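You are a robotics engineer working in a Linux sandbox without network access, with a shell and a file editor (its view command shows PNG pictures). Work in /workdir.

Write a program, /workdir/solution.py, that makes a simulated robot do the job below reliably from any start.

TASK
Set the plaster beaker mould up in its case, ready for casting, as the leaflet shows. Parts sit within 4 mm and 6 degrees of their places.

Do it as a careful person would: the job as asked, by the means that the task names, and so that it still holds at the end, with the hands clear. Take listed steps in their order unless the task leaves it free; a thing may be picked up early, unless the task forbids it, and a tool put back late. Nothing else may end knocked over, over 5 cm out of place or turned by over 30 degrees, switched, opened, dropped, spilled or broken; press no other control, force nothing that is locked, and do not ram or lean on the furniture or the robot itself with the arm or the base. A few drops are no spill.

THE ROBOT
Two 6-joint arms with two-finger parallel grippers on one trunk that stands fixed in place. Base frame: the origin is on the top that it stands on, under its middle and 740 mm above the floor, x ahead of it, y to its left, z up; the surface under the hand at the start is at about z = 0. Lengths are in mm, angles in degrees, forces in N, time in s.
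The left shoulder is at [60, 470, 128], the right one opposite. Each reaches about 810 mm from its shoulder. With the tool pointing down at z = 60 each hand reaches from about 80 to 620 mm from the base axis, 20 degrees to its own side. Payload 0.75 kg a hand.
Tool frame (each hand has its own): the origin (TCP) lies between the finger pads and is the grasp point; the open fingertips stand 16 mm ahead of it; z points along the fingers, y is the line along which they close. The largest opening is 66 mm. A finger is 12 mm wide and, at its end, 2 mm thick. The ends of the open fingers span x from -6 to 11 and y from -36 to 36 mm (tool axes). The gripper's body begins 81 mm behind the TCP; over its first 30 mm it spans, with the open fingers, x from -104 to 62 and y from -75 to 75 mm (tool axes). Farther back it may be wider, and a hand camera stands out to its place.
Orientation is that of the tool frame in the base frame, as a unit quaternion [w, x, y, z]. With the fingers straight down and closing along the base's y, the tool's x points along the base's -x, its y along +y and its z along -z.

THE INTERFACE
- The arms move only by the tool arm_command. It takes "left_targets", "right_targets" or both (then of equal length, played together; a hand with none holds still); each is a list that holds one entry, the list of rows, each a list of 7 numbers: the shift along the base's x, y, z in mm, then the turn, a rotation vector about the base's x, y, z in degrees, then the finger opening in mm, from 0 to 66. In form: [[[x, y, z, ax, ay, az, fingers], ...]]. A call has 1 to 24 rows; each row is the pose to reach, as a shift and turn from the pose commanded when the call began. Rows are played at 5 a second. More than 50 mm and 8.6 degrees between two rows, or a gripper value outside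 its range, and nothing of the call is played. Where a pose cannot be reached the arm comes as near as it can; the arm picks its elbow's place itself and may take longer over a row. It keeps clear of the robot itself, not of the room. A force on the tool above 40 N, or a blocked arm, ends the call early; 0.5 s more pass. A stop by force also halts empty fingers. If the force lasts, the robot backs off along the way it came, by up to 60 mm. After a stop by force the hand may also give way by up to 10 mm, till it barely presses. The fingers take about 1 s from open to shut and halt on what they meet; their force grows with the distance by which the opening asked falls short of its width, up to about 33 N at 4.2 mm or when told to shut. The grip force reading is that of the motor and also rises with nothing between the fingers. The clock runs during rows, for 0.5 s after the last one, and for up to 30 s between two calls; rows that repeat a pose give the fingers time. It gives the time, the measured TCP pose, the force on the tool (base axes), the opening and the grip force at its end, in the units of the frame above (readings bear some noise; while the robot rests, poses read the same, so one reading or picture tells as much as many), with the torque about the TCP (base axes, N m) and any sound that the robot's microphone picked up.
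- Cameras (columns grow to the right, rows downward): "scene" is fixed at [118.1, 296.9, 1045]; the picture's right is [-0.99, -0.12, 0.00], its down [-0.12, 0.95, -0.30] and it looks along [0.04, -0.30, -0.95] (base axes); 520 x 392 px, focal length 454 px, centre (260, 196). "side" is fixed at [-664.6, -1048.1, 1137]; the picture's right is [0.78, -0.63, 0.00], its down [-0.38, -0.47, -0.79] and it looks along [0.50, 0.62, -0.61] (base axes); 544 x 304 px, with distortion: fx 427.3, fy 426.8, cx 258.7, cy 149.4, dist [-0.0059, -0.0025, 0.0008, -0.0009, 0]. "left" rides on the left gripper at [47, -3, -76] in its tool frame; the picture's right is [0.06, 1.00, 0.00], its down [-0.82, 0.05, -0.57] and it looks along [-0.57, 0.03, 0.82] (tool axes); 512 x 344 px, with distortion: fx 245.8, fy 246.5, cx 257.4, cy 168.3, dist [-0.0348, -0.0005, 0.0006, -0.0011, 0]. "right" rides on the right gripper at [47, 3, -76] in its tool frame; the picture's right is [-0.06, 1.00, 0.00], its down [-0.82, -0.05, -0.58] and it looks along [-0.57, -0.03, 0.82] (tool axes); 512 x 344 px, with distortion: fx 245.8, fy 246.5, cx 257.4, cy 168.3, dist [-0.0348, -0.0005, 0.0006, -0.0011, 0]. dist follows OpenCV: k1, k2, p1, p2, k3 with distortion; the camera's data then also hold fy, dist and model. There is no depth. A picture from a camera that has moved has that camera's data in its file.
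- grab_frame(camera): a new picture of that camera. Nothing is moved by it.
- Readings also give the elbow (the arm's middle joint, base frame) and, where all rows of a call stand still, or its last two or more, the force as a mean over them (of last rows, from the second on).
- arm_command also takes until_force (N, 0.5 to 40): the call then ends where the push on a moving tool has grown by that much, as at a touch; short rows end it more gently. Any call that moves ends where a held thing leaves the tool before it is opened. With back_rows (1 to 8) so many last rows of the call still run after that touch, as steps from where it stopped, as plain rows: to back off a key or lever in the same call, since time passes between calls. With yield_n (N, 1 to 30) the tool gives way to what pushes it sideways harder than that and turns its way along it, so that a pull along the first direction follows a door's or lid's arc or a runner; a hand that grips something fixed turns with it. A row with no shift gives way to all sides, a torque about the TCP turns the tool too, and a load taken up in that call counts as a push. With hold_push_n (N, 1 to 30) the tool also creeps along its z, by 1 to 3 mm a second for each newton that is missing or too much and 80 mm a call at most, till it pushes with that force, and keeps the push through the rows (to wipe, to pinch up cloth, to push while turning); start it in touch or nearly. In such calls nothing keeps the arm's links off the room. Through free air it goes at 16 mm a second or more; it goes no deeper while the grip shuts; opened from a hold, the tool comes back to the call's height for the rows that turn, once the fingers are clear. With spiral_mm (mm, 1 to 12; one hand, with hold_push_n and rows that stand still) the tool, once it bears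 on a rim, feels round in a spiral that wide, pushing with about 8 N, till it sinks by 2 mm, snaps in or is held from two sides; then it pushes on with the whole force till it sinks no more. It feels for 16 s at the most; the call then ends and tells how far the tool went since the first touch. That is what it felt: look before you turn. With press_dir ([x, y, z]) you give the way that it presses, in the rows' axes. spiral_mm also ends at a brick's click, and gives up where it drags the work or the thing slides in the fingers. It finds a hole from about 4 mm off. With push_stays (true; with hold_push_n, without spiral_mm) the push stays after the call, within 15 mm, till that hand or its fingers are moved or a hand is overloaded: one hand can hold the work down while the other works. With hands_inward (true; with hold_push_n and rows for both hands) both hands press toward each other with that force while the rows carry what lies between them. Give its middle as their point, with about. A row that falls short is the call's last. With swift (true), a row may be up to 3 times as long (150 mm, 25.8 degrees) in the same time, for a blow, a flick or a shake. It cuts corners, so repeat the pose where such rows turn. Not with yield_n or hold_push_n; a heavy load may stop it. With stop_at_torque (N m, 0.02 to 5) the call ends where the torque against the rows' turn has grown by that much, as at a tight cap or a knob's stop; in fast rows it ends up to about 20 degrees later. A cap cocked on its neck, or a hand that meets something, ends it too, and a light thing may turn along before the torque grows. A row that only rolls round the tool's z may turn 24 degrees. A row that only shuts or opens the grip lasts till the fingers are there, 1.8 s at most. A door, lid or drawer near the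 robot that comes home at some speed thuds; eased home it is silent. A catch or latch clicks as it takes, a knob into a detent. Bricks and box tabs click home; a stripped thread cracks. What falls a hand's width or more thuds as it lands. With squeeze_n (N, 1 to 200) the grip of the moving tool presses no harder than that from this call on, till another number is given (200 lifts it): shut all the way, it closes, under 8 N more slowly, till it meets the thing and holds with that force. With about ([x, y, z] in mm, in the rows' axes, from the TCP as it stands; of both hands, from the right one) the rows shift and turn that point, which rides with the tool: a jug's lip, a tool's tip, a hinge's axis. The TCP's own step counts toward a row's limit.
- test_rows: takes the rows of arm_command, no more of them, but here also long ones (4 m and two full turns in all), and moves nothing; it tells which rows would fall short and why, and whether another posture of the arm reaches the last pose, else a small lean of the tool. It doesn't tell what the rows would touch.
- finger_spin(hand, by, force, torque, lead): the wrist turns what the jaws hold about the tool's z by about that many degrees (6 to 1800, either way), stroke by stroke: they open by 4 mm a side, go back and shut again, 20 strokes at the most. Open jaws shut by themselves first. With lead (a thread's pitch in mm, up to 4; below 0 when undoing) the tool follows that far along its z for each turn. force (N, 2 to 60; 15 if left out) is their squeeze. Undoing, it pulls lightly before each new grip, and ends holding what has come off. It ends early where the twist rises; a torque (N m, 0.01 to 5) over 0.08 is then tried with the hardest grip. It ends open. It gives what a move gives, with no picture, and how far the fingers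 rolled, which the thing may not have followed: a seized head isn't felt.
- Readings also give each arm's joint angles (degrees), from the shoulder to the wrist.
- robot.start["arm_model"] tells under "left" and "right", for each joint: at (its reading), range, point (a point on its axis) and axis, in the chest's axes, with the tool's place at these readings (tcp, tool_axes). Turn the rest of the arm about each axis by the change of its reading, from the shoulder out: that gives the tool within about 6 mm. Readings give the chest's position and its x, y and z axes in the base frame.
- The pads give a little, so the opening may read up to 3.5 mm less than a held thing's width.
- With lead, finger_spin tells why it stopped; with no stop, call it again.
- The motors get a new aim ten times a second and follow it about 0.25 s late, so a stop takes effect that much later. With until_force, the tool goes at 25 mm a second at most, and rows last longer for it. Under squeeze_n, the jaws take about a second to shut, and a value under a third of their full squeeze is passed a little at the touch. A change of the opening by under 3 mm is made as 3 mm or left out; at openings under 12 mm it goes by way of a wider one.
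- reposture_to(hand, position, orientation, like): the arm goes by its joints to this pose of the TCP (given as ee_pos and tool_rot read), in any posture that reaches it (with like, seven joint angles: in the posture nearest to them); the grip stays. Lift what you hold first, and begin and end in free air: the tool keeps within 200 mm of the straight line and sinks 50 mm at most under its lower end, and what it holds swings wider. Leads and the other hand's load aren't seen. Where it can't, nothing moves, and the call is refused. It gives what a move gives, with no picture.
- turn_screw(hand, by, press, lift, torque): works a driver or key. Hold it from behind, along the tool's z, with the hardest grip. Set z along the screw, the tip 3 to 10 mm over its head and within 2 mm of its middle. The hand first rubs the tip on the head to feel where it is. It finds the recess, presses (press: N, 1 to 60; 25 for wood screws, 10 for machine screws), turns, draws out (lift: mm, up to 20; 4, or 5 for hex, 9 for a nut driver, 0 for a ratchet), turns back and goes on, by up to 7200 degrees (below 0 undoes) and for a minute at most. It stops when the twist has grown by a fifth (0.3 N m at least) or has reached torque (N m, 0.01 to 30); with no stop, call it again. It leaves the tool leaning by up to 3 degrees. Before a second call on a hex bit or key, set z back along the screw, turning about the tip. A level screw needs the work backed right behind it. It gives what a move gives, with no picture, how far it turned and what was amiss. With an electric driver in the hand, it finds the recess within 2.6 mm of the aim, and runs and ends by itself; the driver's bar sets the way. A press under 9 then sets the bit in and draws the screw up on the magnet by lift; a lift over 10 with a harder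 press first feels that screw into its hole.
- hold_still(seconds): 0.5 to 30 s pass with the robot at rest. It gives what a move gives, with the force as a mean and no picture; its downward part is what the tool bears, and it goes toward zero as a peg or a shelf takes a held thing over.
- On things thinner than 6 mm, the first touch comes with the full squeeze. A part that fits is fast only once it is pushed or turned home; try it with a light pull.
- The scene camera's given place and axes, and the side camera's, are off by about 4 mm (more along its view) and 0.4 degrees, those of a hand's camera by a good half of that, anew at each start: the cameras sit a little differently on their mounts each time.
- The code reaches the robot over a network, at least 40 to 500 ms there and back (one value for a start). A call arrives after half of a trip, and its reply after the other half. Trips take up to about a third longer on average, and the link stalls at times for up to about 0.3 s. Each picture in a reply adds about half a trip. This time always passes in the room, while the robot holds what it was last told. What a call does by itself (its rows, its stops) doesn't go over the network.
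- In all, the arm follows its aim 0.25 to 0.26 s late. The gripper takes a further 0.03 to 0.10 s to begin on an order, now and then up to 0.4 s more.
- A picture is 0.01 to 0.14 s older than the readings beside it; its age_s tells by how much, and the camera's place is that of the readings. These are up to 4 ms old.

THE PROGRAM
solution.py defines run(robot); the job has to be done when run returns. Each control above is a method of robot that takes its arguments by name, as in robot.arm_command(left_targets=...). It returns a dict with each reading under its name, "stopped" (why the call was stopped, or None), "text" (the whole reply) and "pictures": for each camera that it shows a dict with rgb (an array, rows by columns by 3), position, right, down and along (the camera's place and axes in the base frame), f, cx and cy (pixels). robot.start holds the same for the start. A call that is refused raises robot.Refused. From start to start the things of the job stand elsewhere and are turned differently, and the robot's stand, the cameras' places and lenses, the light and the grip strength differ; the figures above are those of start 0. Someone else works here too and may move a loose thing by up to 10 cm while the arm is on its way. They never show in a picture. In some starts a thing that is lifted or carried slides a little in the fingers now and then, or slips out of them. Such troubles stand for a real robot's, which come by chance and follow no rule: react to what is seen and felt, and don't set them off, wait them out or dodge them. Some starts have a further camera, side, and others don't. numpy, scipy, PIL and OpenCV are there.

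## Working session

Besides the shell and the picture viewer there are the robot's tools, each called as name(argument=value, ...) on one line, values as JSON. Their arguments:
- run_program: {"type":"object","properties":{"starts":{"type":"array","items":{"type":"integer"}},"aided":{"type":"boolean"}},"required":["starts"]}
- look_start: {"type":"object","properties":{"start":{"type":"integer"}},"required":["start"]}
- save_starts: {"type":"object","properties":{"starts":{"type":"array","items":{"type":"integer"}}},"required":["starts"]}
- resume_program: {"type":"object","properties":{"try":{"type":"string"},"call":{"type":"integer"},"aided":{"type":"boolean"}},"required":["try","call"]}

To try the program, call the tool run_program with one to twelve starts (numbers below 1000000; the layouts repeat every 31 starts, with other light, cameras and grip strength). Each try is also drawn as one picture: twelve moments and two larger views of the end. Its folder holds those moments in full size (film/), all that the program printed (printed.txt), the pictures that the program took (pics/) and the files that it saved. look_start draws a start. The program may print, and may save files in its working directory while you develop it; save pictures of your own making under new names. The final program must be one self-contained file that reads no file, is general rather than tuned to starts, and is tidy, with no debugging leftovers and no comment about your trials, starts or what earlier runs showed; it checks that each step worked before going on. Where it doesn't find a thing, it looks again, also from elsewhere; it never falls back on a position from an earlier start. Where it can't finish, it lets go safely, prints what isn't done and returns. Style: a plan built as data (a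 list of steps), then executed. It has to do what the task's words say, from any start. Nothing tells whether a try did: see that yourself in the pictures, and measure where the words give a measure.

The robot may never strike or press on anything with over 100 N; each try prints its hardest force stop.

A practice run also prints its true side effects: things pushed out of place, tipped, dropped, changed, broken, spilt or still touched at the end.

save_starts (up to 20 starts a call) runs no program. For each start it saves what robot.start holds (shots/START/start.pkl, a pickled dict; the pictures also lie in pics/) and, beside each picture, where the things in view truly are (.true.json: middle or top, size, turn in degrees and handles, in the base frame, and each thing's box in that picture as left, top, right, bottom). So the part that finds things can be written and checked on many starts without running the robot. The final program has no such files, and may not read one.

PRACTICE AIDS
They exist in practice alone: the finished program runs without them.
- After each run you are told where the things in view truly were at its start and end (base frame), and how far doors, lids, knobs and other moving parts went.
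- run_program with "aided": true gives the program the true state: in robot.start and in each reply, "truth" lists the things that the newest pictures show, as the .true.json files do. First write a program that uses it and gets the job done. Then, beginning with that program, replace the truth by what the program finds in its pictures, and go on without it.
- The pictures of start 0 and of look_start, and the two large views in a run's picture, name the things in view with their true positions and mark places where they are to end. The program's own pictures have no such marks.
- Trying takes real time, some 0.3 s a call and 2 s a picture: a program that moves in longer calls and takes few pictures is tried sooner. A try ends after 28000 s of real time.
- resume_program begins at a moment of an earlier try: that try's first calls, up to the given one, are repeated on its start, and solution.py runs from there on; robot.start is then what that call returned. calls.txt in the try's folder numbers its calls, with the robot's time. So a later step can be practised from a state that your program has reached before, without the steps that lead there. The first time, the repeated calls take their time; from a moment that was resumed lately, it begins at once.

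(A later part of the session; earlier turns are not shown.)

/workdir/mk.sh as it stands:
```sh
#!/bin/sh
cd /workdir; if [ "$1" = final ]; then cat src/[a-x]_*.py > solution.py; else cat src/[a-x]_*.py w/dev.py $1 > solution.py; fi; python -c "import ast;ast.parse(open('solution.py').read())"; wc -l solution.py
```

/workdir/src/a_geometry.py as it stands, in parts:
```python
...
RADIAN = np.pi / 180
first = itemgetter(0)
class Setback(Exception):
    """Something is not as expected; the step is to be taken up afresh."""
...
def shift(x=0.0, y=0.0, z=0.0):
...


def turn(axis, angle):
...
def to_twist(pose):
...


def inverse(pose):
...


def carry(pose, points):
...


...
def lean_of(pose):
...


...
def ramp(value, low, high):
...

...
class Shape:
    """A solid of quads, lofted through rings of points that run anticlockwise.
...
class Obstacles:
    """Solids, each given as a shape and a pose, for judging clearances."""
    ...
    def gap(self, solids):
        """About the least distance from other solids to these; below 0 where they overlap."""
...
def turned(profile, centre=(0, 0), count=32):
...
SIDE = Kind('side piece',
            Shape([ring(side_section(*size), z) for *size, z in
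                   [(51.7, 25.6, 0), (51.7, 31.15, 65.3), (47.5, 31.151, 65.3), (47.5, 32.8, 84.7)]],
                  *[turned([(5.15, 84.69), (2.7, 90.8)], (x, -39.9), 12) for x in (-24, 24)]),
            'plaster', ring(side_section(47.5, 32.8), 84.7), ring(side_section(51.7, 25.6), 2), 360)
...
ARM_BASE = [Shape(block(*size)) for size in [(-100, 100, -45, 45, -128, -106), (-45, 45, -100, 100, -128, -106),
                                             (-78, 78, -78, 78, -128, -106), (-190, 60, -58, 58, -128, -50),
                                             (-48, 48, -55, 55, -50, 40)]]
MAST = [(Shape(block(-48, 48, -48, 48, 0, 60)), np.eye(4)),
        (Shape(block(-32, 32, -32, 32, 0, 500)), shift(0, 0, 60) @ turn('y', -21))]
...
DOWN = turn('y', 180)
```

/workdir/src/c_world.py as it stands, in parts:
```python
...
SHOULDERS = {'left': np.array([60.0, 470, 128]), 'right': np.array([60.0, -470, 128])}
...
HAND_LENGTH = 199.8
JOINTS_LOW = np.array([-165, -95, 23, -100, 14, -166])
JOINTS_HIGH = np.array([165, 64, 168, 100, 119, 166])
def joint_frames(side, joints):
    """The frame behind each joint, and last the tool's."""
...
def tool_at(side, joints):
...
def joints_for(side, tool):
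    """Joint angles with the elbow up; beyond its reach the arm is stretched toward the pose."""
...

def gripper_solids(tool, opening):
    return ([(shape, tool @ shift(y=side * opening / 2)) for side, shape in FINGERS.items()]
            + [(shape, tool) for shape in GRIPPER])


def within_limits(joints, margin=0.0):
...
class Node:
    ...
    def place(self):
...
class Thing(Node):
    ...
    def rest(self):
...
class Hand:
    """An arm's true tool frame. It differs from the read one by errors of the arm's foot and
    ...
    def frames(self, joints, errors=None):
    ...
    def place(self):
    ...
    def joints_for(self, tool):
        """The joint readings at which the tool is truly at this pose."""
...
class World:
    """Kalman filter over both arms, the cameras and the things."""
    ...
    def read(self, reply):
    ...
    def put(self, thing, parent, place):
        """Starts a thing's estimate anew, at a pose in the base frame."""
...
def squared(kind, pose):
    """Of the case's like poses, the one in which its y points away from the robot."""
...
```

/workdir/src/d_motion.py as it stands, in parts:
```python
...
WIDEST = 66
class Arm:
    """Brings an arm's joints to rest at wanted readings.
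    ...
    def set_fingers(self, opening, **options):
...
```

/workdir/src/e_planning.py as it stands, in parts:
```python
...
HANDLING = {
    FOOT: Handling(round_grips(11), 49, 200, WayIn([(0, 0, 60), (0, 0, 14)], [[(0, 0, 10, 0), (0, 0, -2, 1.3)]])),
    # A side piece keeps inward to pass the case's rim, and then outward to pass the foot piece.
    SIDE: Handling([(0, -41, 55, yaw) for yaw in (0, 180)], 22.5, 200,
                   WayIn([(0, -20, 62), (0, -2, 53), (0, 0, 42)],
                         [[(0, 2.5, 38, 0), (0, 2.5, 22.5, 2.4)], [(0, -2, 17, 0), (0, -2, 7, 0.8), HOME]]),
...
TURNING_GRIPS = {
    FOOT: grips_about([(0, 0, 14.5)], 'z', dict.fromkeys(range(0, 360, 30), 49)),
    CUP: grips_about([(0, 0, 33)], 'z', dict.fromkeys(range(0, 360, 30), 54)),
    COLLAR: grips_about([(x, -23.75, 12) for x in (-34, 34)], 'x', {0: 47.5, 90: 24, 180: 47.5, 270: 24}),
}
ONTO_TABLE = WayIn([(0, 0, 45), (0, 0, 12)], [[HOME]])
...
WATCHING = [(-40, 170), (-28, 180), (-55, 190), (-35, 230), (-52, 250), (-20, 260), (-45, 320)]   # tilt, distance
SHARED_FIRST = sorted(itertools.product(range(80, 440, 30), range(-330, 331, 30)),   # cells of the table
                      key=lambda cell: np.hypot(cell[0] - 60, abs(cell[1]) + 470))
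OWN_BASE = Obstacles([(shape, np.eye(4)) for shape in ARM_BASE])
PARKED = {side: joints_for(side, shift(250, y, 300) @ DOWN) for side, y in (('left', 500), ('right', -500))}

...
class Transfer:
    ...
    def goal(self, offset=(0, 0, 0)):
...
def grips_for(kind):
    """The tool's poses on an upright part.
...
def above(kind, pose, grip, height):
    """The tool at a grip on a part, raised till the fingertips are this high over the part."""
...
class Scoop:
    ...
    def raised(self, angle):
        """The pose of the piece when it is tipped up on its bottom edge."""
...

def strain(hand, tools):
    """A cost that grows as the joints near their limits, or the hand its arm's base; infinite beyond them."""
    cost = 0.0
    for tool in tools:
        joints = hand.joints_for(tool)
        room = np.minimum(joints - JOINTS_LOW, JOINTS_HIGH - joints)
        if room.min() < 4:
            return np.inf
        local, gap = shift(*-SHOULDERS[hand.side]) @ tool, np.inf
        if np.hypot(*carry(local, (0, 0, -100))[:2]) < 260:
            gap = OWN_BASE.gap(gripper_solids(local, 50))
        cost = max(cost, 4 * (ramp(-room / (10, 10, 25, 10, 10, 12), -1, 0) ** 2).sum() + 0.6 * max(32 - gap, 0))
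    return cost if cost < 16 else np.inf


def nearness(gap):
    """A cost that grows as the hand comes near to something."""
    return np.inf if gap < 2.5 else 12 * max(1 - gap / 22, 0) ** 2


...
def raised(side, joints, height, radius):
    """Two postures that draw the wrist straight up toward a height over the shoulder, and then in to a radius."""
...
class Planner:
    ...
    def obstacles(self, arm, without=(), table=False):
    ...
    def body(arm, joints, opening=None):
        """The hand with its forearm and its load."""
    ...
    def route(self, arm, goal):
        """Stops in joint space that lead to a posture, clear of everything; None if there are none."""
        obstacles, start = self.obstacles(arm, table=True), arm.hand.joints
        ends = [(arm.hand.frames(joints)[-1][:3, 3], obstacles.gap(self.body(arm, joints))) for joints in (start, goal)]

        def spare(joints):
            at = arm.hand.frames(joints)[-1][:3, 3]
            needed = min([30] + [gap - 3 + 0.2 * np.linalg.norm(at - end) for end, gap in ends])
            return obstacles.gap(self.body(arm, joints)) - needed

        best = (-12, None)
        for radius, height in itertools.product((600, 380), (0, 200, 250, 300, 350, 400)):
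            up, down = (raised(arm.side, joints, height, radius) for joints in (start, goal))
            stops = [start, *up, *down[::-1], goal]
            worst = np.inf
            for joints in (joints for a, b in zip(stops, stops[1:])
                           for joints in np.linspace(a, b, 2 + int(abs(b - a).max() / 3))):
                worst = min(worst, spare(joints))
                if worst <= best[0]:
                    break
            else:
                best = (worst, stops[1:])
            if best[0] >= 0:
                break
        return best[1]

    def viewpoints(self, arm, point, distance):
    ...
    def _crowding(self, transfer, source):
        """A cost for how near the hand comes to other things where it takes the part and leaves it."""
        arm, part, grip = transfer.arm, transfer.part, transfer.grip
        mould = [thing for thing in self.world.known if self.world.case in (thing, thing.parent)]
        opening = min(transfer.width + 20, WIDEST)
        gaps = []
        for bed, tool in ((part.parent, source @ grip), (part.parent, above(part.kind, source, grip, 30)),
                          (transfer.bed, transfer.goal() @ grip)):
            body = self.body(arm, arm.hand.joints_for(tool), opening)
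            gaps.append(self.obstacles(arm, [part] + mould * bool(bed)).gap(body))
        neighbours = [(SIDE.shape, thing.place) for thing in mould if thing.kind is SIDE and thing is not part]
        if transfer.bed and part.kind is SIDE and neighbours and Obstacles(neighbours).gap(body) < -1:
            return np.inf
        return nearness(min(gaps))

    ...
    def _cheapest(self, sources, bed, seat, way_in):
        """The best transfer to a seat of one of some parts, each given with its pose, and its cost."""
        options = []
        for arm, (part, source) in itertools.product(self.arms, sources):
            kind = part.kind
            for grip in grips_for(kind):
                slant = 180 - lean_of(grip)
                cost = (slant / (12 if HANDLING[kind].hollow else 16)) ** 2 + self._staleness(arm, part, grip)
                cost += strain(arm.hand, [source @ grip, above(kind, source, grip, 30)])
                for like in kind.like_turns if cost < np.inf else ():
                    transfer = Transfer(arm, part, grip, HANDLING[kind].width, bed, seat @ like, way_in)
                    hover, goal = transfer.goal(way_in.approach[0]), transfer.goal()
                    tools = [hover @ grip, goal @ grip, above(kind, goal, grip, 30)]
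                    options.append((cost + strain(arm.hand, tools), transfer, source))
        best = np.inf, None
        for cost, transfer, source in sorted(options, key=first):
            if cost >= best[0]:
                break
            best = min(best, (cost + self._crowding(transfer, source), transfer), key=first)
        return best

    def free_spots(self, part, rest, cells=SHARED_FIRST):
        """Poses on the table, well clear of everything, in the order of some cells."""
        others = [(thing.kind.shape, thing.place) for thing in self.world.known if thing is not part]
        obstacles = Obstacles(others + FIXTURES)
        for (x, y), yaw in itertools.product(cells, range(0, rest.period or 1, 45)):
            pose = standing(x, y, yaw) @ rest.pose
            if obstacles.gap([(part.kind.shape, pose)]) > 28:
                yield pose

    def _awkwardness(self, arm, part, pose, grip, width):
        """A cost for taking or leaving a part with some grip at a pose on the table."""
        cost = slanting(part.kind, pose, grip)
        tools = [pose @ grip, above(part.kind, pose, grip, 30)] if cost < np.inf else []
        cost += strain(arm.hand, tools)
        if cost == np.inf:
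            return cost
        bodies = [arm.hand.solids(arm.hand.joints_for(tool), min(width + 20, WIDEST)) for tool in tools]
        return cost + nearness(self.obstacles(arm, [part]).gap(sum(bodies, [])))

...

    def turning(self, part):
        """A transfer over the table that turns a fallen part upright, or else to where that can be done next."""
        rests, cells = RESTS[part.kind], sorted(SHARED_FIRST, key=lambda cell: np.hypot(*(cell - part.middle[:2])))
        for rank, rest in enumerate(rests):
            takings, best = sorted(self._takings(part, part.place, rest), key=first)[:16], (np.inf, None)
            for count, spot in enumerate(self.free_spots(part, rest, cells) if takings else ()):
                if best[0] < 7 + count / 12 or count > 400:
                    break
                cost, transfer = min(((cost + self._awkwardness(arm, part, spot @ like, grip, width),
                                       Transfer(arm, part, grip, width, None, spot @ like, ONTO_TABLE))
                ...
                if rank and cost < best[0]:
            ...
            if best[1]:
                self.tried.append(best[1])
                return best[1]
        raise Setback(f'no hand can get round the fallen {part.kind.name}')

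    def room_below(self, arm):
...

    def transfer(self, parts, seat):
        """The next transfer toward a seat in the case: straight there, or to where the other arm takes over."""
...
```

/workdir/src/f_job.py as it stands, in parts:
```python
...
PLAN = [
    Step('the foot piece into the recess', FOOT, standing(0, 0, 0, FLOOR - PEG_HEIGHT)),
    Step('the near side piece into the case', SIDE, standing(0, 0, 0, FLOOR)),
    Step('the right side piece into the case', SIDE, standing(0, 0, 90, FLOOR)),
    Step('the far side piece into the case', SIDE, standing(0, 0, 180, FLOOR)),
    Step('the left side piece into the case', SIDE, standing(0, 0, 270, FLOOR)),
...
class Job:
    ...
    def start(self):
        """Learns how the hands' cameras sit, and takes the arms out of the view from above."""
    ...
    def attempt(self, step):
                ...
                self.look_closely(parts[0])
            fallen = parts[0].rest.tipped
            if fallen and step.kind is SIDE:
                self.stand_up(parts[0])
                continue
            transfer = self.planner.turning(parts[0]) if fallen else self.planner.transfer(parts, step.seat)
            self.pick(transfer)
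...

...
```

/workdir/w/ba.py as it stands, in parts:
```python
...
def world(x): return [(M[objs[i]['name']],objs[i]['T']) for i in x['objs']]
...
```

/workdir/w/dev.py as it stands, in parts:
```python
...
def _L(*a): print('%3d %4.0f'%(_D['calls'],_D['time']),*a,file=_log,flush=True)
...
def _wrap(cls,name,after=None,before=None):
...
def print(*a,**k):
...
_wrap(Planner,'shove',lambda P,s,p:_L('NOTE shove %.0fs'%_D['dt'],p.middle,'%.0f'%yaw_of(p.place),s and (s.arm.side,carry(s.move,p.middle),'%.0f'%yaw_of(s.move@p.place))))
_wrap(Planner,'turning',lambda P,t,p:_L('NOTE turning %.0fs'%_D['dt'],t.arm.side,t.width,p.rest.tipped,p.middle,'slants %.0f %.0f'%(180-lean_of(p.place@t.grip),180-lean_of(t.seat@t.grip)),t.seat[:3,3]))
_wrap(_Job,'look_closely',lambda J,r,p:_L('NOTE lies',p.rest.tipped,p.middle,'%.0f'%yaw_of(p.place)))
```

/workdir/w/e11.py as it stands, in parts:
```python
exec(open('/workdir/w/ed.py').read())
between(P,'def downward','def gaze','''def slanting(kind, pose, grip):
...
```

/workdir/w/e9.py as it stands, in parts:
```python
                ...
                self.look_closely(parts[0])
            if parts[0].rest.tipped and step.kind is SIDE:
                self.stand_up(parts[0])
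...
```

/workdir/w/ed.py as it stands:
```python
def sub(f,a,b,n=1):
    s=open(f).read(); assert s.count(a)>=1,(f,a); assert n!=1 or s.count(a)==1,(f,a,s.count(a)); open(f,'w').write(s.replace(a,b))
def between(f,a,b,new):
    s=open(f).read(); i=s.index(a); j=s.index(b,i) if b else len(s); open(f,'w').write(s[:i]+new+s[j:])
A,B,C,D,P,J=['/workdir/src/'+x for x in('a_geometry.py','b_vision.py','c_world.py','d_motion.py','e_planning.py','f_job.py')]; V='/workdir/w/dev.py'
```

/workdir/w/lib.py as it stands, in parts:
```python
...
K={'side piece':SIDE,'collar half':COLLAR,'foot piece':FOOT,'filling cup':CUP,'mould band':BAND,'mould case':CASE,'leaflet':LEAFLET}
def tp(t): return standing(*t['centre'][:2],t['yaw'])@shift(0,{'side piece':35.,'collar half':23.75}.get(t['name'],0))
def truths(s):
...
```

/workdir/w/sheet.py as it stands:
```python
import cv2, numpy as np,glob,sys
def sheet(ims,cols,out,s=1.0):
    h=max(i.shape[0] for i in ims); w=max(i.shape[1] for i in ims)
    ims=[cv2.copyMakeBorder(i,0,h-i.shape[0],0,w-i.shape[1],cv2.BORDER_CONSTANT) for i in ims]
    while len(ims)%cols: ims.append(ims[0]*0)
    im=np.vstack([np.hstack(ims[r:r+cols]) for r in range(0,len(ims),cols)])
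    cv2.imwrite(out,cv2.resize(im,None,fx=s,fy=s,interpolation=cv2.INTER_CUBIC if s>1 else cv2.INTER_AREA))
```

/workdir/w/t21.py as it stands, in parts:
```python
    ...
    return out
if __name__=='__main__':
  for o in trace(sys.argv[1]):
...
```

```bash
cd /workdir && cat > w/t39.py <<'E'
exec(open('/workdir/w/lib.py').read())
import re
M=pickle.load(open('runs/026_start3/map.pkl','rb')); tab={}; OK=[]; BD=[]
for az,rel,tilt,z,Ts,txt in M:
    m=re.search(r'\(row (\d+): ([^;]*); short by ([\d.]+)',txt); Ls=[shift(*-SHOULDERS['right'])@T for T in Ts]
    if not m: tab[az,tilt,z,rel]='<%3d'%np.hypot(*Ls[-1][:2,3]); OK.append(Ls[-1]); continue
    k=int(m[1])-1; r=np.hypot(*Ls[k][:2,3])+min(float(m[3]),8)
    tab[az,tilt,z,rel]=('%4d'%r if 'body' in m[2] else '?%3d'%r)
    if 'body' in m[2] and k: L=Ls[k].copy(); L[:2,3]*=r/np.hypot(*L[:2,3]); BD.append(L)
for az in (50,100):
  for tilt in (-24,0,24):
    for z in (22,50,80,120,170): print(az,'%3d %3d'%(tilt,z),' '.join(tab.get((az,tilt,z,rel),'   -') for rel in range(0,360,30)))
pickle.dump((OK,BD),open('w/bd.pkl','wb'))
g=np.array([OWN_BASE.gap(gripper_solids(L,50)) for L in BD]); print(np.percentile(g,[0,10,50,90,100]))
E
python w/t39.py
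```

```text
50 -24  22  206  197  201  182  166 ?278    - <181  158  173  202  182
50 -24  50 <158  172  188  171  165 ?278    - <150  156  169  186  182
50 -24  80  126  139  158  162  155 ?278    -  132  150  157  163  150
50 -24 120 < 86  109  101  101  101 ?278    - <101   97  104  115  109
50 -24 170 < 86 < 86 < 86 < 86 < 86 ?278    - < 86 < 86 < 86 < 86 < 86
50   0  22  139  150  180  177  182 ?278    -  150  178  173  182  165
50   0  50  129  142  166  171  173 ?278    -  142  169  172  173  154
50   0  80  124  134  156  158  158 ?278    -  130  150  158  158  147
50   0 120 < 86   90   99   97   94 ?278    - < 86   97   99   97 < 86
50   0 170 < 86 < 86 < 86 < 86 < 86 ?278    - < 86 < 86 < 86 < 86 < 86
50  24  22  123  132  161  173  203 ?278    -  238  203  182  166  142
50  24  50  126  140  157  169  185 ?278    -  171  187  172  164  148
50  24  80  126  140  154  158  162 ?278    -  148  158  158  156  148
50  24 120 < 86 < 86   99  105  116 ?278    -  109  101   99  101 < 86
50  24 170 < 86 < 86 < 86 < 86 < 86 ?278    - < 86 < 86 < 86 < 86 < 86
100 -24  22  205  185  197 ?278 ?278 ?278    - <181  166  182  202  187
100 -24  50 <158  182  185 ?278 ?278 ?278    - <149  164  170  187  172
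100 -24  80  125  149  166 ?278 ?278 ?278    -  138  154  162  163  140
100 -24 120 < 86  109  101 ?278 ?278 ?278    - <101   97  101  117  109
100 -24 170 < 86 < 86 < 86 ?278 ?278 ?278    - < 86 < 86 < 86 < 86 < 93
100   0  22  137  162  181 ?278 ?278 ?278    -  162  178  174  177  149
100   0  50  125  154  174 ?278 ?278 ?278    -  155  174  171  171  142
100   0  80  122  145  157 ?278 ?278 ?278    -  142  157  157  155  134
100   0 120 < 86   90   99 ?278 ?278 ?278    - < 86   97  100   97 < 86
100   0 170 < 86 < 86 < 86 ?278 ?278 ?278    - < 86 < 86 < 86 < 86 < 86
100  24  22  118  142  166 ?278 ?278 ?278    -  229  202  173  157  130
100  24  50  125  144  164 ?278 ?278 ?278    -  181  182  170  154  137
100  24  80  125  144  156 ?278 ?278 ?278    -  149  165  157  152  134
100  24 120 < 86 < 86   99 ?278 ?278 ?278    -  108  101  100  101 < 86
100  24 170 < 86 < 86 < 86 ?278 ?278 ?278    - < 86 < 86 < 86 < 86 < 86
[-28.44 -13.00  16.70  29.63  41.27]
```

```bash
cd /workdir && cat > w/t40.py <<'E'
exec(open('/workdir/w/lib.py').read())
M=pickle.load(open('runs/026_start3/map.pkl','rb')); print([m[5][100:] for m in M if m[:4]==(100,90,0,50)])
OK,BD=pickle.load(open('w/bd.pkl','rb'))
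PT=[np.vstack([carry(p,s.skin) for s,p in gripper_solids(L,47)]) for L in BD]; PO=[np.vstack([carry(p,s.skin) for s,p in gripper_solids(L,47)]) for L in OK]
for R,H in itertools.product((100,),(55,65,72,80,88)):
  for mode in (0,1):
    def gap(p):
        a,b=np.hypot(p[:,0],p[:,1])-R,p[:,2]+128-H
        return (np.maximum(a,b) if mode else np.hypot(np.maximum(a,0),np.maximum(b,0))).min()
    g=np.array([gap(p) for p in PT]); print(R,H,mode,np.percentile(g,[0,10,50,90,98,100]),g.std(),min(gap(p) for p in PO))
E
python w/t40.py
```

```text
['20, 21, 22, 23, 24 (row 1: joint 6 at its end (1 is at the shoulder); short by 180.0 mm and 68.0 degrees; no clear posture reaches the last pose from here)']
100 55 0 [  4.39  14.86  28.73  46.20  46.61  46.89] 10.77469468903418 26.652518873703936
100 55 1 [  4.39  12.49  23.29  46.20  46.61  46.61] 11.334021173917577 21.67361874328202
100 65 0 [  1.43  12.49  24.03  36.20  36.61  36.97] 8.607966898097336 19.41351043596969
100 65 1 [  1.43  11.35  19.47  36.20  36.61  36.61] 8.646775455933144 15.511641205365692
100 72 0 [  1.43  10.70  20.72  29.20  29.61  30.06] 7.047642712488691 16.20042360685534
100 72 1 [  1.43   9.13  17.91  29.20  29.61  29.61] 6.964255194579066 13.055256646154547
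100 80 0 [  1.03   7.86  18.07  21.86  23.22  25.01] 5.755545559672463 11.977955351777041
100 80 1 [  1.03   7.12  15.95  21.20  21.61  22.25] 5.4024897940045475 10.783537250996844
100 88 0 [  0.00   4.67  12.40  19.07  21.52  22.25] 5.267597961287857 3.977955351777041
100 88 1 [-1.00  4.04 11.89 16.54 19.33 22.25] 4.6665144653091675 3.977955351777041
```

```bash
cd /workdir && cat > w/x7.py <<'E'
def _run(robot):
    J=Job(robot); J.start(); arm=J.arms[1]; T0=tool_at('right',arm.command); out=[]
    for op,rel,tilt,roll,z in itertools.product((0,33,66),(0,300,270),(0,24,45),(0,20,-20),(22,60)):
        az=60; d=np.array([np.cos(az*RADIAN),np.sin(az*RADIAN),0]); Ts=[]
        if tilt and roll: continue
        for r in 230-6*np.arange(24):
            T=shift(*(SHOULDERS['right']*(1,1,0)+r*d+(0,0,z)))@turn('z',az+rel)@DOWN@turn('x',roll)@turn('y',tilt)
            if within_limits(joints_for('right',T),1): Ts.append(T)
        if len(Ts)<8: continue
        rows=[[*(T[:3,3]-T0[:3,3]).tolist(),*to_twist(T@inverse(T0))[3:].tolist(),float(op)] for T in Ts]
        try: txt=robot.r.test_rows(right_targets=[rows])['text']
        except Exception as e: txt='EXC '+str(e)
        out.append((op,rel,tilt,roll,z,Ts,txt))
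    pickle.dump(out,open('map.pkl','wb'))
E
./mk.sh w/x7.py
```

```text
2147 solution.py
```

run_program(starts=[3], aided=true)

```text
start 3: the program ran to its end; ended at 22 s after 96 calls; force stops 0; side effects: none; picture: runs/027_start3/film.png
truly, at the start (base frame, mm): foot piece middle [76.0, 72.0, 13.0], turned -80.0 degrees; side piece middle [187.0, 266.0, 46.0], turned -80.0 degrees; side piece middle [245.0, 160.0, 46.0], turned -113.0 degrees; side piece middle [397.0, -24.0, 46.0], turned 80.0 degrees; side piece middle [377.0, 244.0, 46.0], turned -110.0 degrees; collar half middle [-20.0, -221.0, 12.0], turned -70.0 degrees; collar half middle [73.0, -321.0, 12.0], turned 26.0 degrees; mould band middle [257.0, -424.0, 16.0], turned -110.0 degrees; filling cup middle [371.0, -234.0, 25.0], turned 38.0 degrees; leaflet middle [561.0, -151.0, 133.0], turned -103.0 degrees; mould case middle [232.0, -101.0, 31.0], turned -104.0 degrees
truly, at the end (base frame, mm): foot piece middle [76.0, 72.0, 13.0], turned -80.0 degrees; side piece middle [187.0, 266.0, 46.0], turned -80.0 degrees; side piece middle [245.0, 160.0, 46.0], turned -113.0 degrees; side piece middle [397.0, -24.0, 46.0], turned 80.0 degrees; side piece middle [377.0, 244.0, 46.0], turned -110.0 degrees; collar half middle [-20.0, -221.0, 12.0], turned -70.0 degrees; collar half middle [73.0, -321.0, 12.0], turned 26.0 degrees; mould band middle [257.0, -424.0, 16.0], turned -110.0 degrees; filling cup middle [371.0, -234.0, 25.0], turned 38.0 degrees
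```

```bash
cd /workdir && cat > w/t41.py <<'E'
exec(open('/workdir/w/lib.py').read())
import re
M=pickle.load(open('runs/027_start3/map.pkl','rb')); tab={}; BD=[]
for op,rel,tilt,roll,z,Ts,txt in M:
    m=re.search(r'\(row (\d+): ([^;]*); short by ([\d.]+)',txt); Ls=[shift(*-SHOULDERS['right'])@T for T in Ts]; key=op,rel,tilt,roll,z
    if not m: tab[key]='<%3d'%np.hypot(*Ls[-1][:2,3]); continue
    k=int(m[1])-1; r=np.hypot(*Ls[k][:2,3])+min(float(m[3]),6)
    tab[key]=('%4d'%r if 'body' in m[2] else '?%3d'%r)
    if 'body' in m[2] and k: L=Ls[k].copy(); L[:2,3]*=r/np.hypot(*L[:2,3]); BD.append((L,op))
for tilt,roll in ((0,0),(24,0),(45,0),(0,20),(0,-20)):
    for z in (22,60): print('%3d %3d %3d'%(tilt,roll,z),' | '.join(' '.join(tab.get((op,rel,tilt,roll,z),'   -') for op in (0,33,66)) for rel in (0,300,270)))
BD+=[(L,47) for L in pickle.load(open('w/bd.pkl','rb'))[1]]; pickle.dump(BD,open('w/bd2.pkl','wb'))
for s in range(31):
    for t in truths(s):
        for side,sh in SHOULDERS.items():
            v=np.array(t['centre'][:2])-sh[:2]
            if np.hypot(*v)<215: print(s,t['name'],side,'r %.0f rel %.0f'%(np.hypot(*v),(t['yaw']-np.arctan2(v[1],v[0])/RADIAN)%360))
E
python w/t41.py
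```

```text
  0   0  22  138  138  138 |  175  175  175 |  173  173  173
  0   0  60  126  126  126 |  163  163  163 |  163  163  163
 24   0  22  120  120  120 |  167  167  167 |  181  181  181
 24   0  60  127  127  127 |  157  157  157 |  169  169  169
 45   0  22  115  115  115 |  151  151  151 |  181  181  181
 45   0  60  127  127  127 |  154  154  154 |  169  169  169
  0  20  22  149  149  149 |  156  156  156 |  151  151  151
  0  20  60  125  125  125 |  151  151  151 |  151  151  151
  0 -20  22  131  131  131 |  205  205  205 |  211  211  211
  0 -20  60  125  125  125 |  186  186  186 |  181  181  181
1 side piece left r 202 rel 127
2 collar half right r 198 rel 348
3 collar half right r 150 rel 301
3 mould band right r 202 rel 237
4 collar half right r 210 rel 248
5 collar half right r 202 rel 157
7 collar half right r 205 rel 286
8 side piece left r 186 rel 171
8 collar half right r 205 rel 264
9 foot piece left r 152 rel 34
9 collar half right r 173 rel 232
11 side piece left r 205 rel 129
11 side piece left r 179 rel 310
13 collar half right r 164 rel 169
14 collar half right r 188 rel 282
16 collar half right r 167 rel 309
17 foot piece left r 209 rel 341
18 collar half right r 197 rel 292
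19 side piece left r 211 rel 317
20 side piece left r 156 rel 120
23 collar half right r 172 rel 14
26 side piece left r 185 rel 79
26 collar half right r 205 rel 239
27 side piece left r 208 rel 66
27 collar half right r 157 rel 180
28 side piece left r 209 rel 56
29 collar half right r 195 rel 81
30 side piece left r 178 rel 174
```

```bash
cd /workdir && cat > w/x7.py <<'E'
def _run(robot):
    J=Job(robot); J.start(); out=[]; rng=np.random.default_rng(0)
    for op,arm in itertools.product((36,62),J.arms):
        arm.set_fingers(op); S=arm.side; T0=tool_at(S,arm.command); n=0
        while n<130:
            az=rng.uniform(0,130)*(1 if S=='right' else -1); rel=rng.uniform(-100,100); tilt=rng.uniform(-30,45); z=rng.choice([22,26,45,70,80,95]); roll=rng.choice([0,0,0,10,-10])
            d=np.array([np.cos(az*RADIAN),np.sin(az*RADIAN),0]); Ts=[]
            if abs(az+rel)>170: continue
            for r in 225-5*np.arange(24):
                T=shift(*(SHOULDERS[S]*(1,1,0)+r*d+(0,0,z)))@turn('z',az+rel)@DOWN@turn('x',roll)@turn('y',tilt)
                if within_limits(joints_for(S,T),1): Ts.append(T)
            if len(Ts)<8: continue
            rows=[[*(T[:3,3]-T0[:3,3]).tolist(),*to_twist(T@inverse(T0))[3:].tolist(),float(op)] for T in Ts]
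            try: txt=robot.r.test_rows(**{S+'_targets':[rows]})['text']
            except Exception as e: txt='EXC '+str(e)
            out.append((S,op,az,rel,tilt,roll,z,Ts,txt)); n+=1
    pickle.dump(out,open('map.pkl','wb'))
E
./mk.sh w/x7.py
```

```text
2150 solution.py
```

run_program(starts=[3], aided=true)

```text
start 3: the program ran to its end; ended at 69 s after 530 calls; force stops 0; side effects: none; picture: runs/028_start3/film.png
truly, at the start (base frame, mm): foot piece middle [76.0, 72.0, 13.0], turned -80.0 degrees; side piece middle [187.0, 266.0, 46.0], turned -80.0 degrees; side piece middle [245.0, 160.0, 46.0], turned -113.0 degrees; side piece middle [397.0, -24.0, 46.0], turned 80.0 degrees; side piece middle [377.0, 244.0, 46.0], turned -110.0 degrees; collar half middle [-20.0, -221.0, 12.0], turned -70.0 degrees; collar half middle [73.0, -321.0, 12.0], turned 26.0 degrees; mould band middle [257.0, -424.0, 16.0], turned -110.0 degrees; filling cup middle [371.0, -234.0, 25.0], turned 38.0 degrees; leaflet middle [561.0, -151.0, 133.0], turned -103.0 degrees; mould case middle [232.0, -101.0, 31.0], turned -104.0 degrees
truly, at the end (base frame, mm): foot piece middle [76.0, 72.0, 13.0], turned -80.0 degrees; side piece middle [187.0, 266.0, 46.0], turned -80.0 degrees; side piece middle [245.0, 160.0, 46.0], turned -113.0 degrees; side piece middle [397.0, -24.0, 46.0], turned 80.0 degrees; side piece middle [377.0, 244.0, 46.0], turned -110.0 degrees; collar half middle [-20.0, -221.0, 12.0], turned -70.0 degrees; collar half middle [73.0, -321.0, 12.0], turned 26.0 degrees; mould band middle [257.0, -424.0, 16.0], turned -110.0 degrees; filling cup middle [371.0, -234.0, 25.0], turned 38.0 degrees
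```

```bash
cd /workdir && cat > w/t42.py <<'E'
exec(open('/workdir/w/lib.py').read())
import re
from scipy.optimize import least_squares
M=pickle.load(open('runs/028_start3/map.pkl','rb')); BD=[]; info=[]
for S,op,az,rel,tilt,roll,z,Ts,txt in M:
    m=re.search(r'\(row (\d+): ([^;]*); short by ([\d.]+)',txt); Ls=[shift(*-SHOULDERS[S]*(1,1,0))@T for T in Ts]
    if m and 'body' in m[2] and int(m[1])>1:
        k=int(m[1])-1; r=np.hypot(*Ls[k][:2,3])+min(float(m[3]),8); L=Ls[k].copy(); L[:2,3]*=r/np.hypot(*L[:2,3]); BD.append((L,op)); info.append((op,az,rel,tilt,roll,z,r))
info=np.array(info); pickle.dump((BD,info),open('w/bd3.pkl','wb'))
PT=[np.vstack([carry(p,s.skin) for s,p in gripper_solids(L,op)]) for L,op in BD]
def gap(p,R=100,H=80):
    a,b=np.hypot(p[:,0],p[:,1])-R,p[:,2]-H; g=np.maximum(a,b); return g.min(),*p[g.argmin()]
G=np.array([gap(p) for p in PT]); print(len(G))
for op in (36,62):
    for z in (22,26,45,70,80,95):
        s=(info[:,0]==op)&(info[:,5]==z); print(op,z,s.sum(),np.percentile(G[s,0],[0,25,50,75,100]),np.median(G[s,3]))
for a in range(-130,130,20):
    s=(info[:,1]>a)&(info[:,1]<a+20)&(info[:,5]<50); print(a,s.sum(),np.percentile(G[s,0],[0,50,100]))
E
python w/t42.py
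```

```text
514
36 22 48 [-2.72  5.63  7.73 10.01 15.87] 75.33918017108203
36 26 39 [-2.47  4.74  7.39 10.51 15.54] 78.88513847070024
36 45 45 [-0.58  6.10 10.09 11.57 15.45] 84.5017433655876
36 70 52 [  2.35   8.24  10.21  13.34  16.73] 87.85566168181126
36 80 38 [  1.40   7.04  10.66  13.21  17.92] 84.86781819012043
36 95 37 [  4.33   7.90   9.96  11.78  15.22] 86.70627318538419
62 22 36 [-2.92  4.97  7.80 10.27 13.16] 73.84179440967972
62 26 49 [-1.18  6.05  8.31 10.17 19.70] 78.55608176518152
62 45 42 [  0.73   6.38   8.63  11.89  16.43] 83.89717895418073
62 70 47 [  0.62   9.33  11.26  12.98  17.85] 87.04319130264241
62 80 46 [  2.41   7.85  11.34  13.27  17.25] 85.85235675365587
62 95 35 [  2.20   6.79   9.76  11.84  13.99] 86.81258005252528
-130 15 [  5.26   9.81  16.43]
-110 16 [  1.00   8.68  14.77]
-90 22 [-2.47  5.99  8.76]
-70 21 [-1.44  9.19 13.61]
-50 18 [  1.48  10.61  13.78]
-30 22 [  1.24   9.66  16.20]
-10 26 [  2.42   7.68  13.81]
10 24 [  1.66   8.07  15.54]
30 23 [  3.39   9.94  15.27]
50 21 [  1.20   7.61  14.98]
70 23 [-2.92  4.59 14.37]
90 12 [-1.08  8.03 14.56]
110 16 [-1.01 10.48 19.70]
```

```bash
cd /workdir && cat > w/e12.py <<'E'
exec(open('/workdir/w/ed.py').read())
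between(P,'SHARED_FIRST = ','PARKED = ','''CELLS = sorted((cell for cell in itertools.product(range(80, 440, 30), range(-330, 331, 30))
                if from_shoulders(cell)[0] > 230), key=lambda cell: from_shoulders(cell)[1])
OWN_BASE = Obstacles([(Shape(turned([(100, -128), (100, -48)], count=16)), np.eye(4))]
                     + [(shape, np.eye(4)) for shape in ARM_BASE[3:4]])
''')
sub(P,'SHARED_FIRST','CELLS',2)
sub(P,'"""Poses on the table, well clear of everything, in the order of some cells."""','"""Poses on the table, well clear of everything; by default those in the middle of both arms\' reach first."""')
sub(C,'def gripper_solids','''def from_shoulders(point):
    """The level distances of a point from the nearer and the farther shoulder."""
    return sorted(np.hypot(*(shoulder[:2] - point[:2])) for shoulder in SHOULDERS.values())


def gripper_solids''')
between(P,'def strain','def nearness','''def opening_for(width):
    return min(width + 15, WIDEST)


def strain(hand, tools, opening=WIDEST):
    """A cost that grows as the joints near their limits, or the hand its arm's base; infinite beyond them."""
    cost = 0.0
    for tool in tools:
        joints = hand.joints_for(tool)
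        room, gap = np.minimum(joints - JOINTS_LOW, JOINTS_HIGH - joints), np.inf
        if room.min() > 4 and from_shoulders(tool[:3, 3])[0] < 280:
            gap = OWN_BASE.gap(gripper_solids(shift(*-SHOULDERS[hand.side]) @ tool_at(hand.side, joints), opening))
        if room.min() < 4 or gap < 9:
            return np.inf
        cost = max(cost, 4 * (ramp(-room / (10, 10, 25, 10, 10, 12), -1, 0) ** 2).sum() + 0.7 * max(24 - gap, 0))
    return cost


''')
sub(P,'cost += strain(arm.hand, [source @ grip, above(kind, source, grip, 30)])','cost += strain(arm.hand, [source @ grip, above(kind, source, grip, 30)], opening_for(width))')
sub(P,'            kind = part.kind\n            for grip in grips_for','            kind, width = part.kind, HANDLING[part.kind].width\n            for grip in grips_for')
sub(P,'grip, HANDLING[kind].width, bed','grip, width, bed')
sub(P,'opening = min(transfer.width + 20, WIDEST)','opening = opening_for(transfer.width)')
sub(P,'cost += strain(arm.hand, tools)\n','cost += strain(arm.hand, tools, opening_for(width))\n')
sub(P,'min(width + 20, WIDEST)','opening_for(width)')
sub(J,'min(transfer.width + 20, WIDEST)','opening_for(transfer.width)')
sub(P,'    def turning(self, part):\n        """A transfer over the table that turns a fallen part upright, or else to where that can be done next."""','    def _turning(self, part):\n        """A transfer that leaves a part upright on a free spot, or else where it can be turned upright next."""')
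sub(P,'''                self.tried.append(best[1])
                return best[1]
        raise Setback(f'no hand can get round the fallen {part.kind.name}')
''','''                return best[1]
''')
between(P,'    def transfer(self',None,'''    def _toward(self, parts, seat):
        """The best transfer, with its cost, straight to a seat in the case or to where the other arm takes over."""
        case, way_in = self.world.case, HANDLING[parts[0].kind].way_in
        sources = [(part, part.place) for part in parts]
        best = self._cheapest(sources, case, seat, way_in)
        for spot in itertools.islice(self.free_spots(parts[0], parts[0].rest), 60):
            if best[0] < 7:
                break
            onward = 4 + self._cheapest([(parts[0], spot)], case, seat, way_in)[0]
            if onward < best[0]:
                cost, relay = self._cheapest(sources, None, spot, ONTO_TABLE)
                best = min(best, (cost + onward, relay), key=first)
        return best

    def transfer(self, parts, seat):
        """The next transfer toward a seat. A part that has fallen, or lies by an arm's base, is first put right."""
        part = parts[0]
        cost, transfer = (np.inf, None) if part.rest.tipped else self._toward(parts, seat)
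        if part.kind in TURNING_GRIPS and (not transfer or cost > 8 and from_shoulders(part.middle)[0] < 200):
            transfer = self._turning(part) or transfer
        if not transfer:
            raise Setback(f'no arm can take a {part.kind.name} to its place')
        self.tried.append(transfer)
        return transfer


''')
sub(J,'''            fallen = parts[0].rest.tipped
            if fallen and step.kind is SIDE:''','''            if parts[0].rest.tipped and step.kind is SIDE:''')
sub(J,'self.planner.turning(parts[0]) if fallen else ','')
sub(V,"_wrap(Planner,'turning',lambda P,t,p:_L(","_wrap(Planner,'_turning',lambda P,t,p:t and _L(")
E
python w/e12.py; cat > w/t43.py <<'E'
exec(open('/workdir/w/lib.py').read())
import multiprocessing
def one(s):
    rng=np.random.default_rng(s); st=pickle.load(open(f'shots/{s%31}/start.pkl','rb')); W=World(st); out=[]
    for h in W.hands.values(): h.errors=rng.normal(0,1,18)*np.array(Hand.ERRORS); h.joints=PARKED[h.side]
    for t in truths(s%31):
        th=next(x for x in W.missing if x.kind is K[t['name']]); W.put(th,None,squared(th.kind,tp(t)))
    if W.missing: return s,['missing %s'%[t.kind.name for t in W.missing]]
    arms=[Arm(None,W,x) for x in SHOULDERS]; P=Planner(W,arms); done=[]; old=P._toward
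    def tw(*a): P.c=old(*a); return P.c
    P._toward=tw
    for k,step in enumerate(PLAN):
        for _ in range(3):
            try: t=P.transfer([x for x in W.known if x.kind is step.kind and x not in done],step.seat)
            except Setback: return s,out+['%d FAIL'%k]
            arm=t.arm; L=shift(*-SHOULDERS[arm.side])@tool_at(arm.side,arm.hand.joints_for(t.part.place@t.grip)); g=OWN_BASE.gap(gripper_solids(L,opening_for(t.width)))
            arm.hand.opening=opening_for(t.width); r1=P.route(arm,arm.hand.joints_for(above(t.part.kind,t.part.place,t.grip,30)))
            arm.hand.joints=arm.hand.joints_for(shift(z=25)@t.part.place@t.grip); arm.hand.opening=t.width; W.put(t.part,arm.hand,shift(z=25)@t.part.place); arm.load=t.part
            r2=P.route(arm,arm.hand.joints_for(t.tool(t.way_in.approach[0])))
            arm.load=None; W.put(t.part,t.bed,t.goal()); arm.hand.joints=arm.hand.joints_for(above(t.part.kind,t.part.place,t.grip,30)); r3=P.route(arm,PARKED[arm.side]); arm.hand.joints=PARKED[arm.side]
            if P.c[0]>5 or not t.bed or g<22 or not(r1 and r2 and r3): out.append('%d%s:c%.0f t%.0f%s%s%s'%(k,arm.side[0],P.c[0],180-lean_of(t.grip),' g%.0f'%g if g<24 else '','' if t.bed else ' table%.0f'%t.width,'' if r1 and r2 and r3 else ' NOROUTE%d%d%d'%(not r1,not r2,not r3)))
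            if t.bed: done.append(t.part); break
    return s,out
if __name__=='__main__':
    with multiprocessing.Pool(2) as p:
        for s,o in p.imap(one,eval(sys.argv[1])):
            if o: print(s%31,' | '.join(o),flush=True)
E
timeout 570 python w/t43.py "range(62)" | sort -n
```

```text
0 2l:c1 t8 NOROUTE010
1 2l:c4 t0 table22
1 2l:c4 t0 table22
3 2l:c4 t0 table22 | 3l:c6 t24 | 6r:cinf t15 g23 table48
3 2l:c4 t0 table22 | 6r:cinf t15 g23 table48
4 2l:c4 t0 table22
4 2l:c4 t0 table22 | 3l:c5 t24
5 2l:c2 t8 NOROUTE010
6 2l:c4 t0 table22 | 3l:c4 t0 table22 | 4l:c4 t0 table22
6 2l:c4 t0 table22 | 3l:c4 t0 table22 | 4l:c4 t0 table22
7 2l:c4 t0 table22
7 2l:c4 t0 table22
9 6r:c5 t16 g20
10 2l:c4 t0 table22 | 8l:c6 t32
10 2l:c4 t0 table22 | 8l:c6 t32
11 missing ['leaflet', 'case']
11 missing ['leaflet', 'case']
12 2l:c4 t0 table22 | 3l:c4 t0 table22 | 4r:c13 t32 table22
12 2l:c4 t0 table22 | 3l:c4 t0 table22 | 4r:c14 t32 table22
13 3r:c6 t24 | 4l:c5 t8 table22
13 3r:c6 t24 | 4l:c6 t16 table22
14 6r:c7 t0 g15
14 6r:c8 t0 g15
15 2l:c4 t0 table22
15 2l:c4 t0 table22
16 3l:c5 t24
16 3l:c6 t24 | 6r:c16 t15 table48
18 6r:c7 t8 g18
18 6r:c7 t8 table27
20 2l:c4 t0 table22
20 2l:c4 t0 table22 | 4l:c4 t8 g20
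21 2r:c5 t24 | 3l:c4 t0 table22 | 4l:c4 t0 table22
21 3l:c4 t0 table22 | 4l:c4 t0 table22
25 4l:c5 t8 table22
25 4l:c5 t8 table22
28 6l:c5 t8
28 6l:c6 t0
29 missing ['leaflet']
29 missing ['leaflet']
30 6r:c6 t24
30 6r:c6 t24
```

```bash
cd /workdir && cat > w/t44.py <<'E'
src=open('/workdir/w/t43.py').read(); exec(src[:src.index("if __name__")])
old=Planner.route
def r(P,arm,goal):
    x=old(P,arm,goal)
    if not x:
        O=P.obstacles(arm,table=True); print(arm.hand.joints,goal,arm.hand.place[:3,3],arm.hand.frames(goal)[-1][:3,3])
        for radius, height in itertools.product((600, 380), (0, 200, 300, 400)):
            stops=[arm.hand.joints,*raised(arm.side,arm.hand.joints,height,radius),*raised(arm.side,goal,height,radius)[::-1],goal]
            print(radius,height,[[int(O.gap(P.body(arm,q))) for q in np.linspace(a,b,6)] for a,b in zip(stops,stops[1:])])
        q=min((q for a,b in zip(stops,stops[1:]) for q in np.linspace(a,b,6)),key=lambda q:O.gap(P.body(arm,q))); print(arm.hand.frames(q)[-1][:3,3],[int(O.gap([b])) for b in P.body(arm,q)],int(Obstacles(MAST).gap(P.body(arm,q))))
    return x
Planner.route=r
for s in (0,31,5,36): print(one(s))
E
python w/t44.py
```

```text
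[-44.62  18.09  91.81   7.79  78.18  31.45] [-75.23  42.95  37.03  10.58  97.49 118.02] [ 369.45  197.91   95.50] [237.79 -59.38 160.50]
600 0 [[25, 25, 25, 25, 25, 25], [25, 25, 25, 25, 25, 25], [25, 22, -6, 4, 16, 14], [14, 14, 14, 14, 14, 14], [14, 14, 14, 14, 14, 14]]
600 200 [[25, 32, 39, 46, 53, 60], [60, 60, 60, 60, 60, 60], [60, 25, 15, 20, 19, 14], [14, 14, 14, 14, 14, 14], [14, 14, 14, 14, 14, 14]]
600 300 [[25, 51, 78, 99, 114, 127], [127, 127, 127, 127, 127, 127], [127, 105, 90, 63, 45, 40], [40, 27, 13, 5, 8, 14], [14, 14, 14, 14, 14, 14]]
600 400 [[25, 70, 103, 128, 173, 213], [213, 213, 213, 213, 213, 213], [213, 196, 172, 146, 141, 141], [141, 110, 77, 43, 10, 14], [14, 14, 14, 14, 14, 14]]
380 0 [[25, 25, 25, 25, 25, 25], [25, 25, 25, 25, 25, 25], [25, 36, 22, 6, 9, 9], [9, -3, -11, -12, -7, 14], [14, 14, 14, 14, 14, 14]]
380 200 [[25, 32, 39, 46, 53, 60], [60, 61, 61, 61, 61, 60], [60, 65, 22, 8, 10, 9], [9, -3, -11, -12, -7, 14], [14, 14, 14, 14, 14, 14]]
380 300 [[25, 51, 78, 99, 114, 127], [127, 127, 127, 127, 126, 125], [125, 101, 85, 61, 59, 53], [53, 39, 27, 13, -5, 14], [14, 14, 14, 14, 14, 14]]
380 400 [[25, 70, 103, 128, 173, 213], [213, 216, 214, 211, 210, 208], [208, 191, 169, 156, 154, 148], [148, 115, 84, 50, 12, 14], [14, 14, 14, 14, 14, 14]]
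[230.78 -34.73 201.66] [67, 72, 156, 160, 144, 181, 159, 12] 132
(0, ['2l:c1 t8 NOROUTE010'])
(31, [])
[-38.21 -15.36 132.61 -13.01  64.06 -68.69] [-66.72  44.58  33.83   2.52  96.39 127.18] [ 223.59  297.39   95.50] [294.79 -43.38 160.50]
600 0 [[25, 25, 25, 25, 25, 25], [25, 25, 25, 25, 25, 25], [25, -7, 13, 12, 1, 14], [14, 14, 14, 14, 14, 14], [14, 14, 14, 14, 14, 14]]
600 200 [[25, 31, 37, 43, 44, 44], [44, 44, 44, 44, 44, 44], [44, 0, 18, 13, 1, 14], [14, 14, 14, 14, 14, 14], [14, 14, 14, 14, 14, 14]]
600 300 [[25, 40, 38, 43, 61, 81], [81, 81, 81, 81, 81, 81], [81, 89, 96, 82, 60, 39], [39, 26, 13, 5, 8, 14], [14, 14, 14, 14, 14, 14]]
600 400 [[25, 31, 41, 76, 121, 168], [168, 168, 168, 168, 168, 168], [168, 178, 178, 173, 157, 138], [138, 108, 76, 42, 9, 14], [14, 14, 14, 14, 14, 14]]
380 0 [[25, 25, 25, 25, 25, 25], [25, 25, 25, 25, 25, 25], [25, -1, 6, 13, 17, 7], [7, -7, -12, -12, -7, 14], [14, 14, 14, 14, 14, 14]]
380 200 [[25, 31, 37, 43, 44, 44], [44, 44, 44, 44, 44, 44], [44, 0, 7, 16, 17, 7], [7, -7, -12, -12, -7, 14], [14, 14, 14, 14, 14, 14]]
380 300 [[25, 40, 38, 43, 61, 81], [81, 81, 81, 81, 81, 81], [81, 72, 79, 68, 66, 49], [49, 36, 27, 13, -5, 14], [14, 14, 14, 14, 14, 14]]
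380 400 [[25, 31, 41, 76, 121, 168], [168, 168, 168, 168, 168, 168], [168, 171, 170, 165, 163, 144], [144, 113, 84, 50, 12, 14], [14, 14, 14, 14, 14, 14]]
[284.80 -19.09 201.69] [66, 71, 156, 159, 171, 181, 175, 12] 175
(5, ['2l:c2 t8 NOROUTE010'])
(36, [])
```

```bash
cd /workdir && cat > w/e13.py <<'E'
exec(open('/workdir/w/ed.py').read())
between(P,'def raised(side','class Planner','''def raised(side, joints, height, radius):
    """Two postures that draw the wrist up to a height over the shoulder, and then in to a radius.

    Where the arm's length draws the wrist inward as it rises, the hand leans out to stay over its place.
    """
    frames = joint_frames(side, joints)
    plane, (out, _, level) = frames[0], (inverse(frames[0]) @ frames[3])[:3, 3]
    hand, height = shift(-out, 0, -level) @ inverse(plane) @ frames[-1], max(height, level)
    reach = min(out, np.sqrt(max(585, np.hypot(out, level)) ** 2 - height ** 2))
    tools = [shift(reach, 0, height) @ turn('y', (reach - out) / (HAND_LENGTH + 40) / RADIAN) @ hand,
             shift(min(radius, reach), 0, height) @ hand]
    return [np.clip(joints_for(side, plane @ tool), JOINTS_LOW + 2, JOINTS_HIGH - 2) for tool in tools]


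''')
E
python w/e13.py; python w/t44.py; timeout 500 python w/t43.py "range(62,217)" | grep "NOROUTE\|FAIL"
```

```text
(0, [])
(31, [])
(5, [])
(36, [])
12 2l:c4 t0 table22 | 3l:c4 t0 table22 | 4 FAIL
```

```bash
cd /workdir && cat > w/t45.py <<'E'
src=open('/workdir/w/t43.py').read(); exec(src[:src.index("if __name__")])
print([(t['name'],t['centre'][:2],t['yaw']) for t in truths(12) if t['name'] in('side piece','mould case','leaflet')])
old=Planner.transfer
def r(P,parts,seat):
    if len(parts)==1 and parts[0].kind is SIDE:
        p=parts[0]; print(p.middle)
        for arm in P.arms:
            for g in grips_for(SIDE):
                T=[p.place@g,above(SIDE,p.place,g,30)]; c=strain(arm.hand,T,38)
                q=arm.hand.joints_for(T[1])
                if within_limits(q,-8): print(arm.side,'%.0f'%(180-lean_of(g)),'%.1f'%c,q.round(),[int(P.obstacles(arm,[p]).gap(P.body(arm,arm.hand.joints_for(t),38))) for t in T])
        raise Setback('x')
    return old(P,parts,seat)
Planner.transfer=r
print(one(12))
E
python w/t45.py
```

```text
[('side piece', [370.0, 185.0], -176.0), ('side piece', [375.0, 87.0], 90.0), ('side piece', [500.0, 8.0], 85.0), ('side piece', [524.0, 200.0], -125.0), ('mould case', [333.0, -66.0], -96.0), ('leaflet', [673.0, -59.0], -96.0)]
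[ 499.90    8.01   45.40]
right 32 2.0 [  41.00   53.00   31.00   25.00   73.00  136.00] [40, 70]
right 32 inf [ 41.00  55.00  26.00  25.00  75.00 -42.00] [41, 79]
(12, ['2l:c4 t0 table22', '3l:c4 t0 table22', '4 FAIL'])
```

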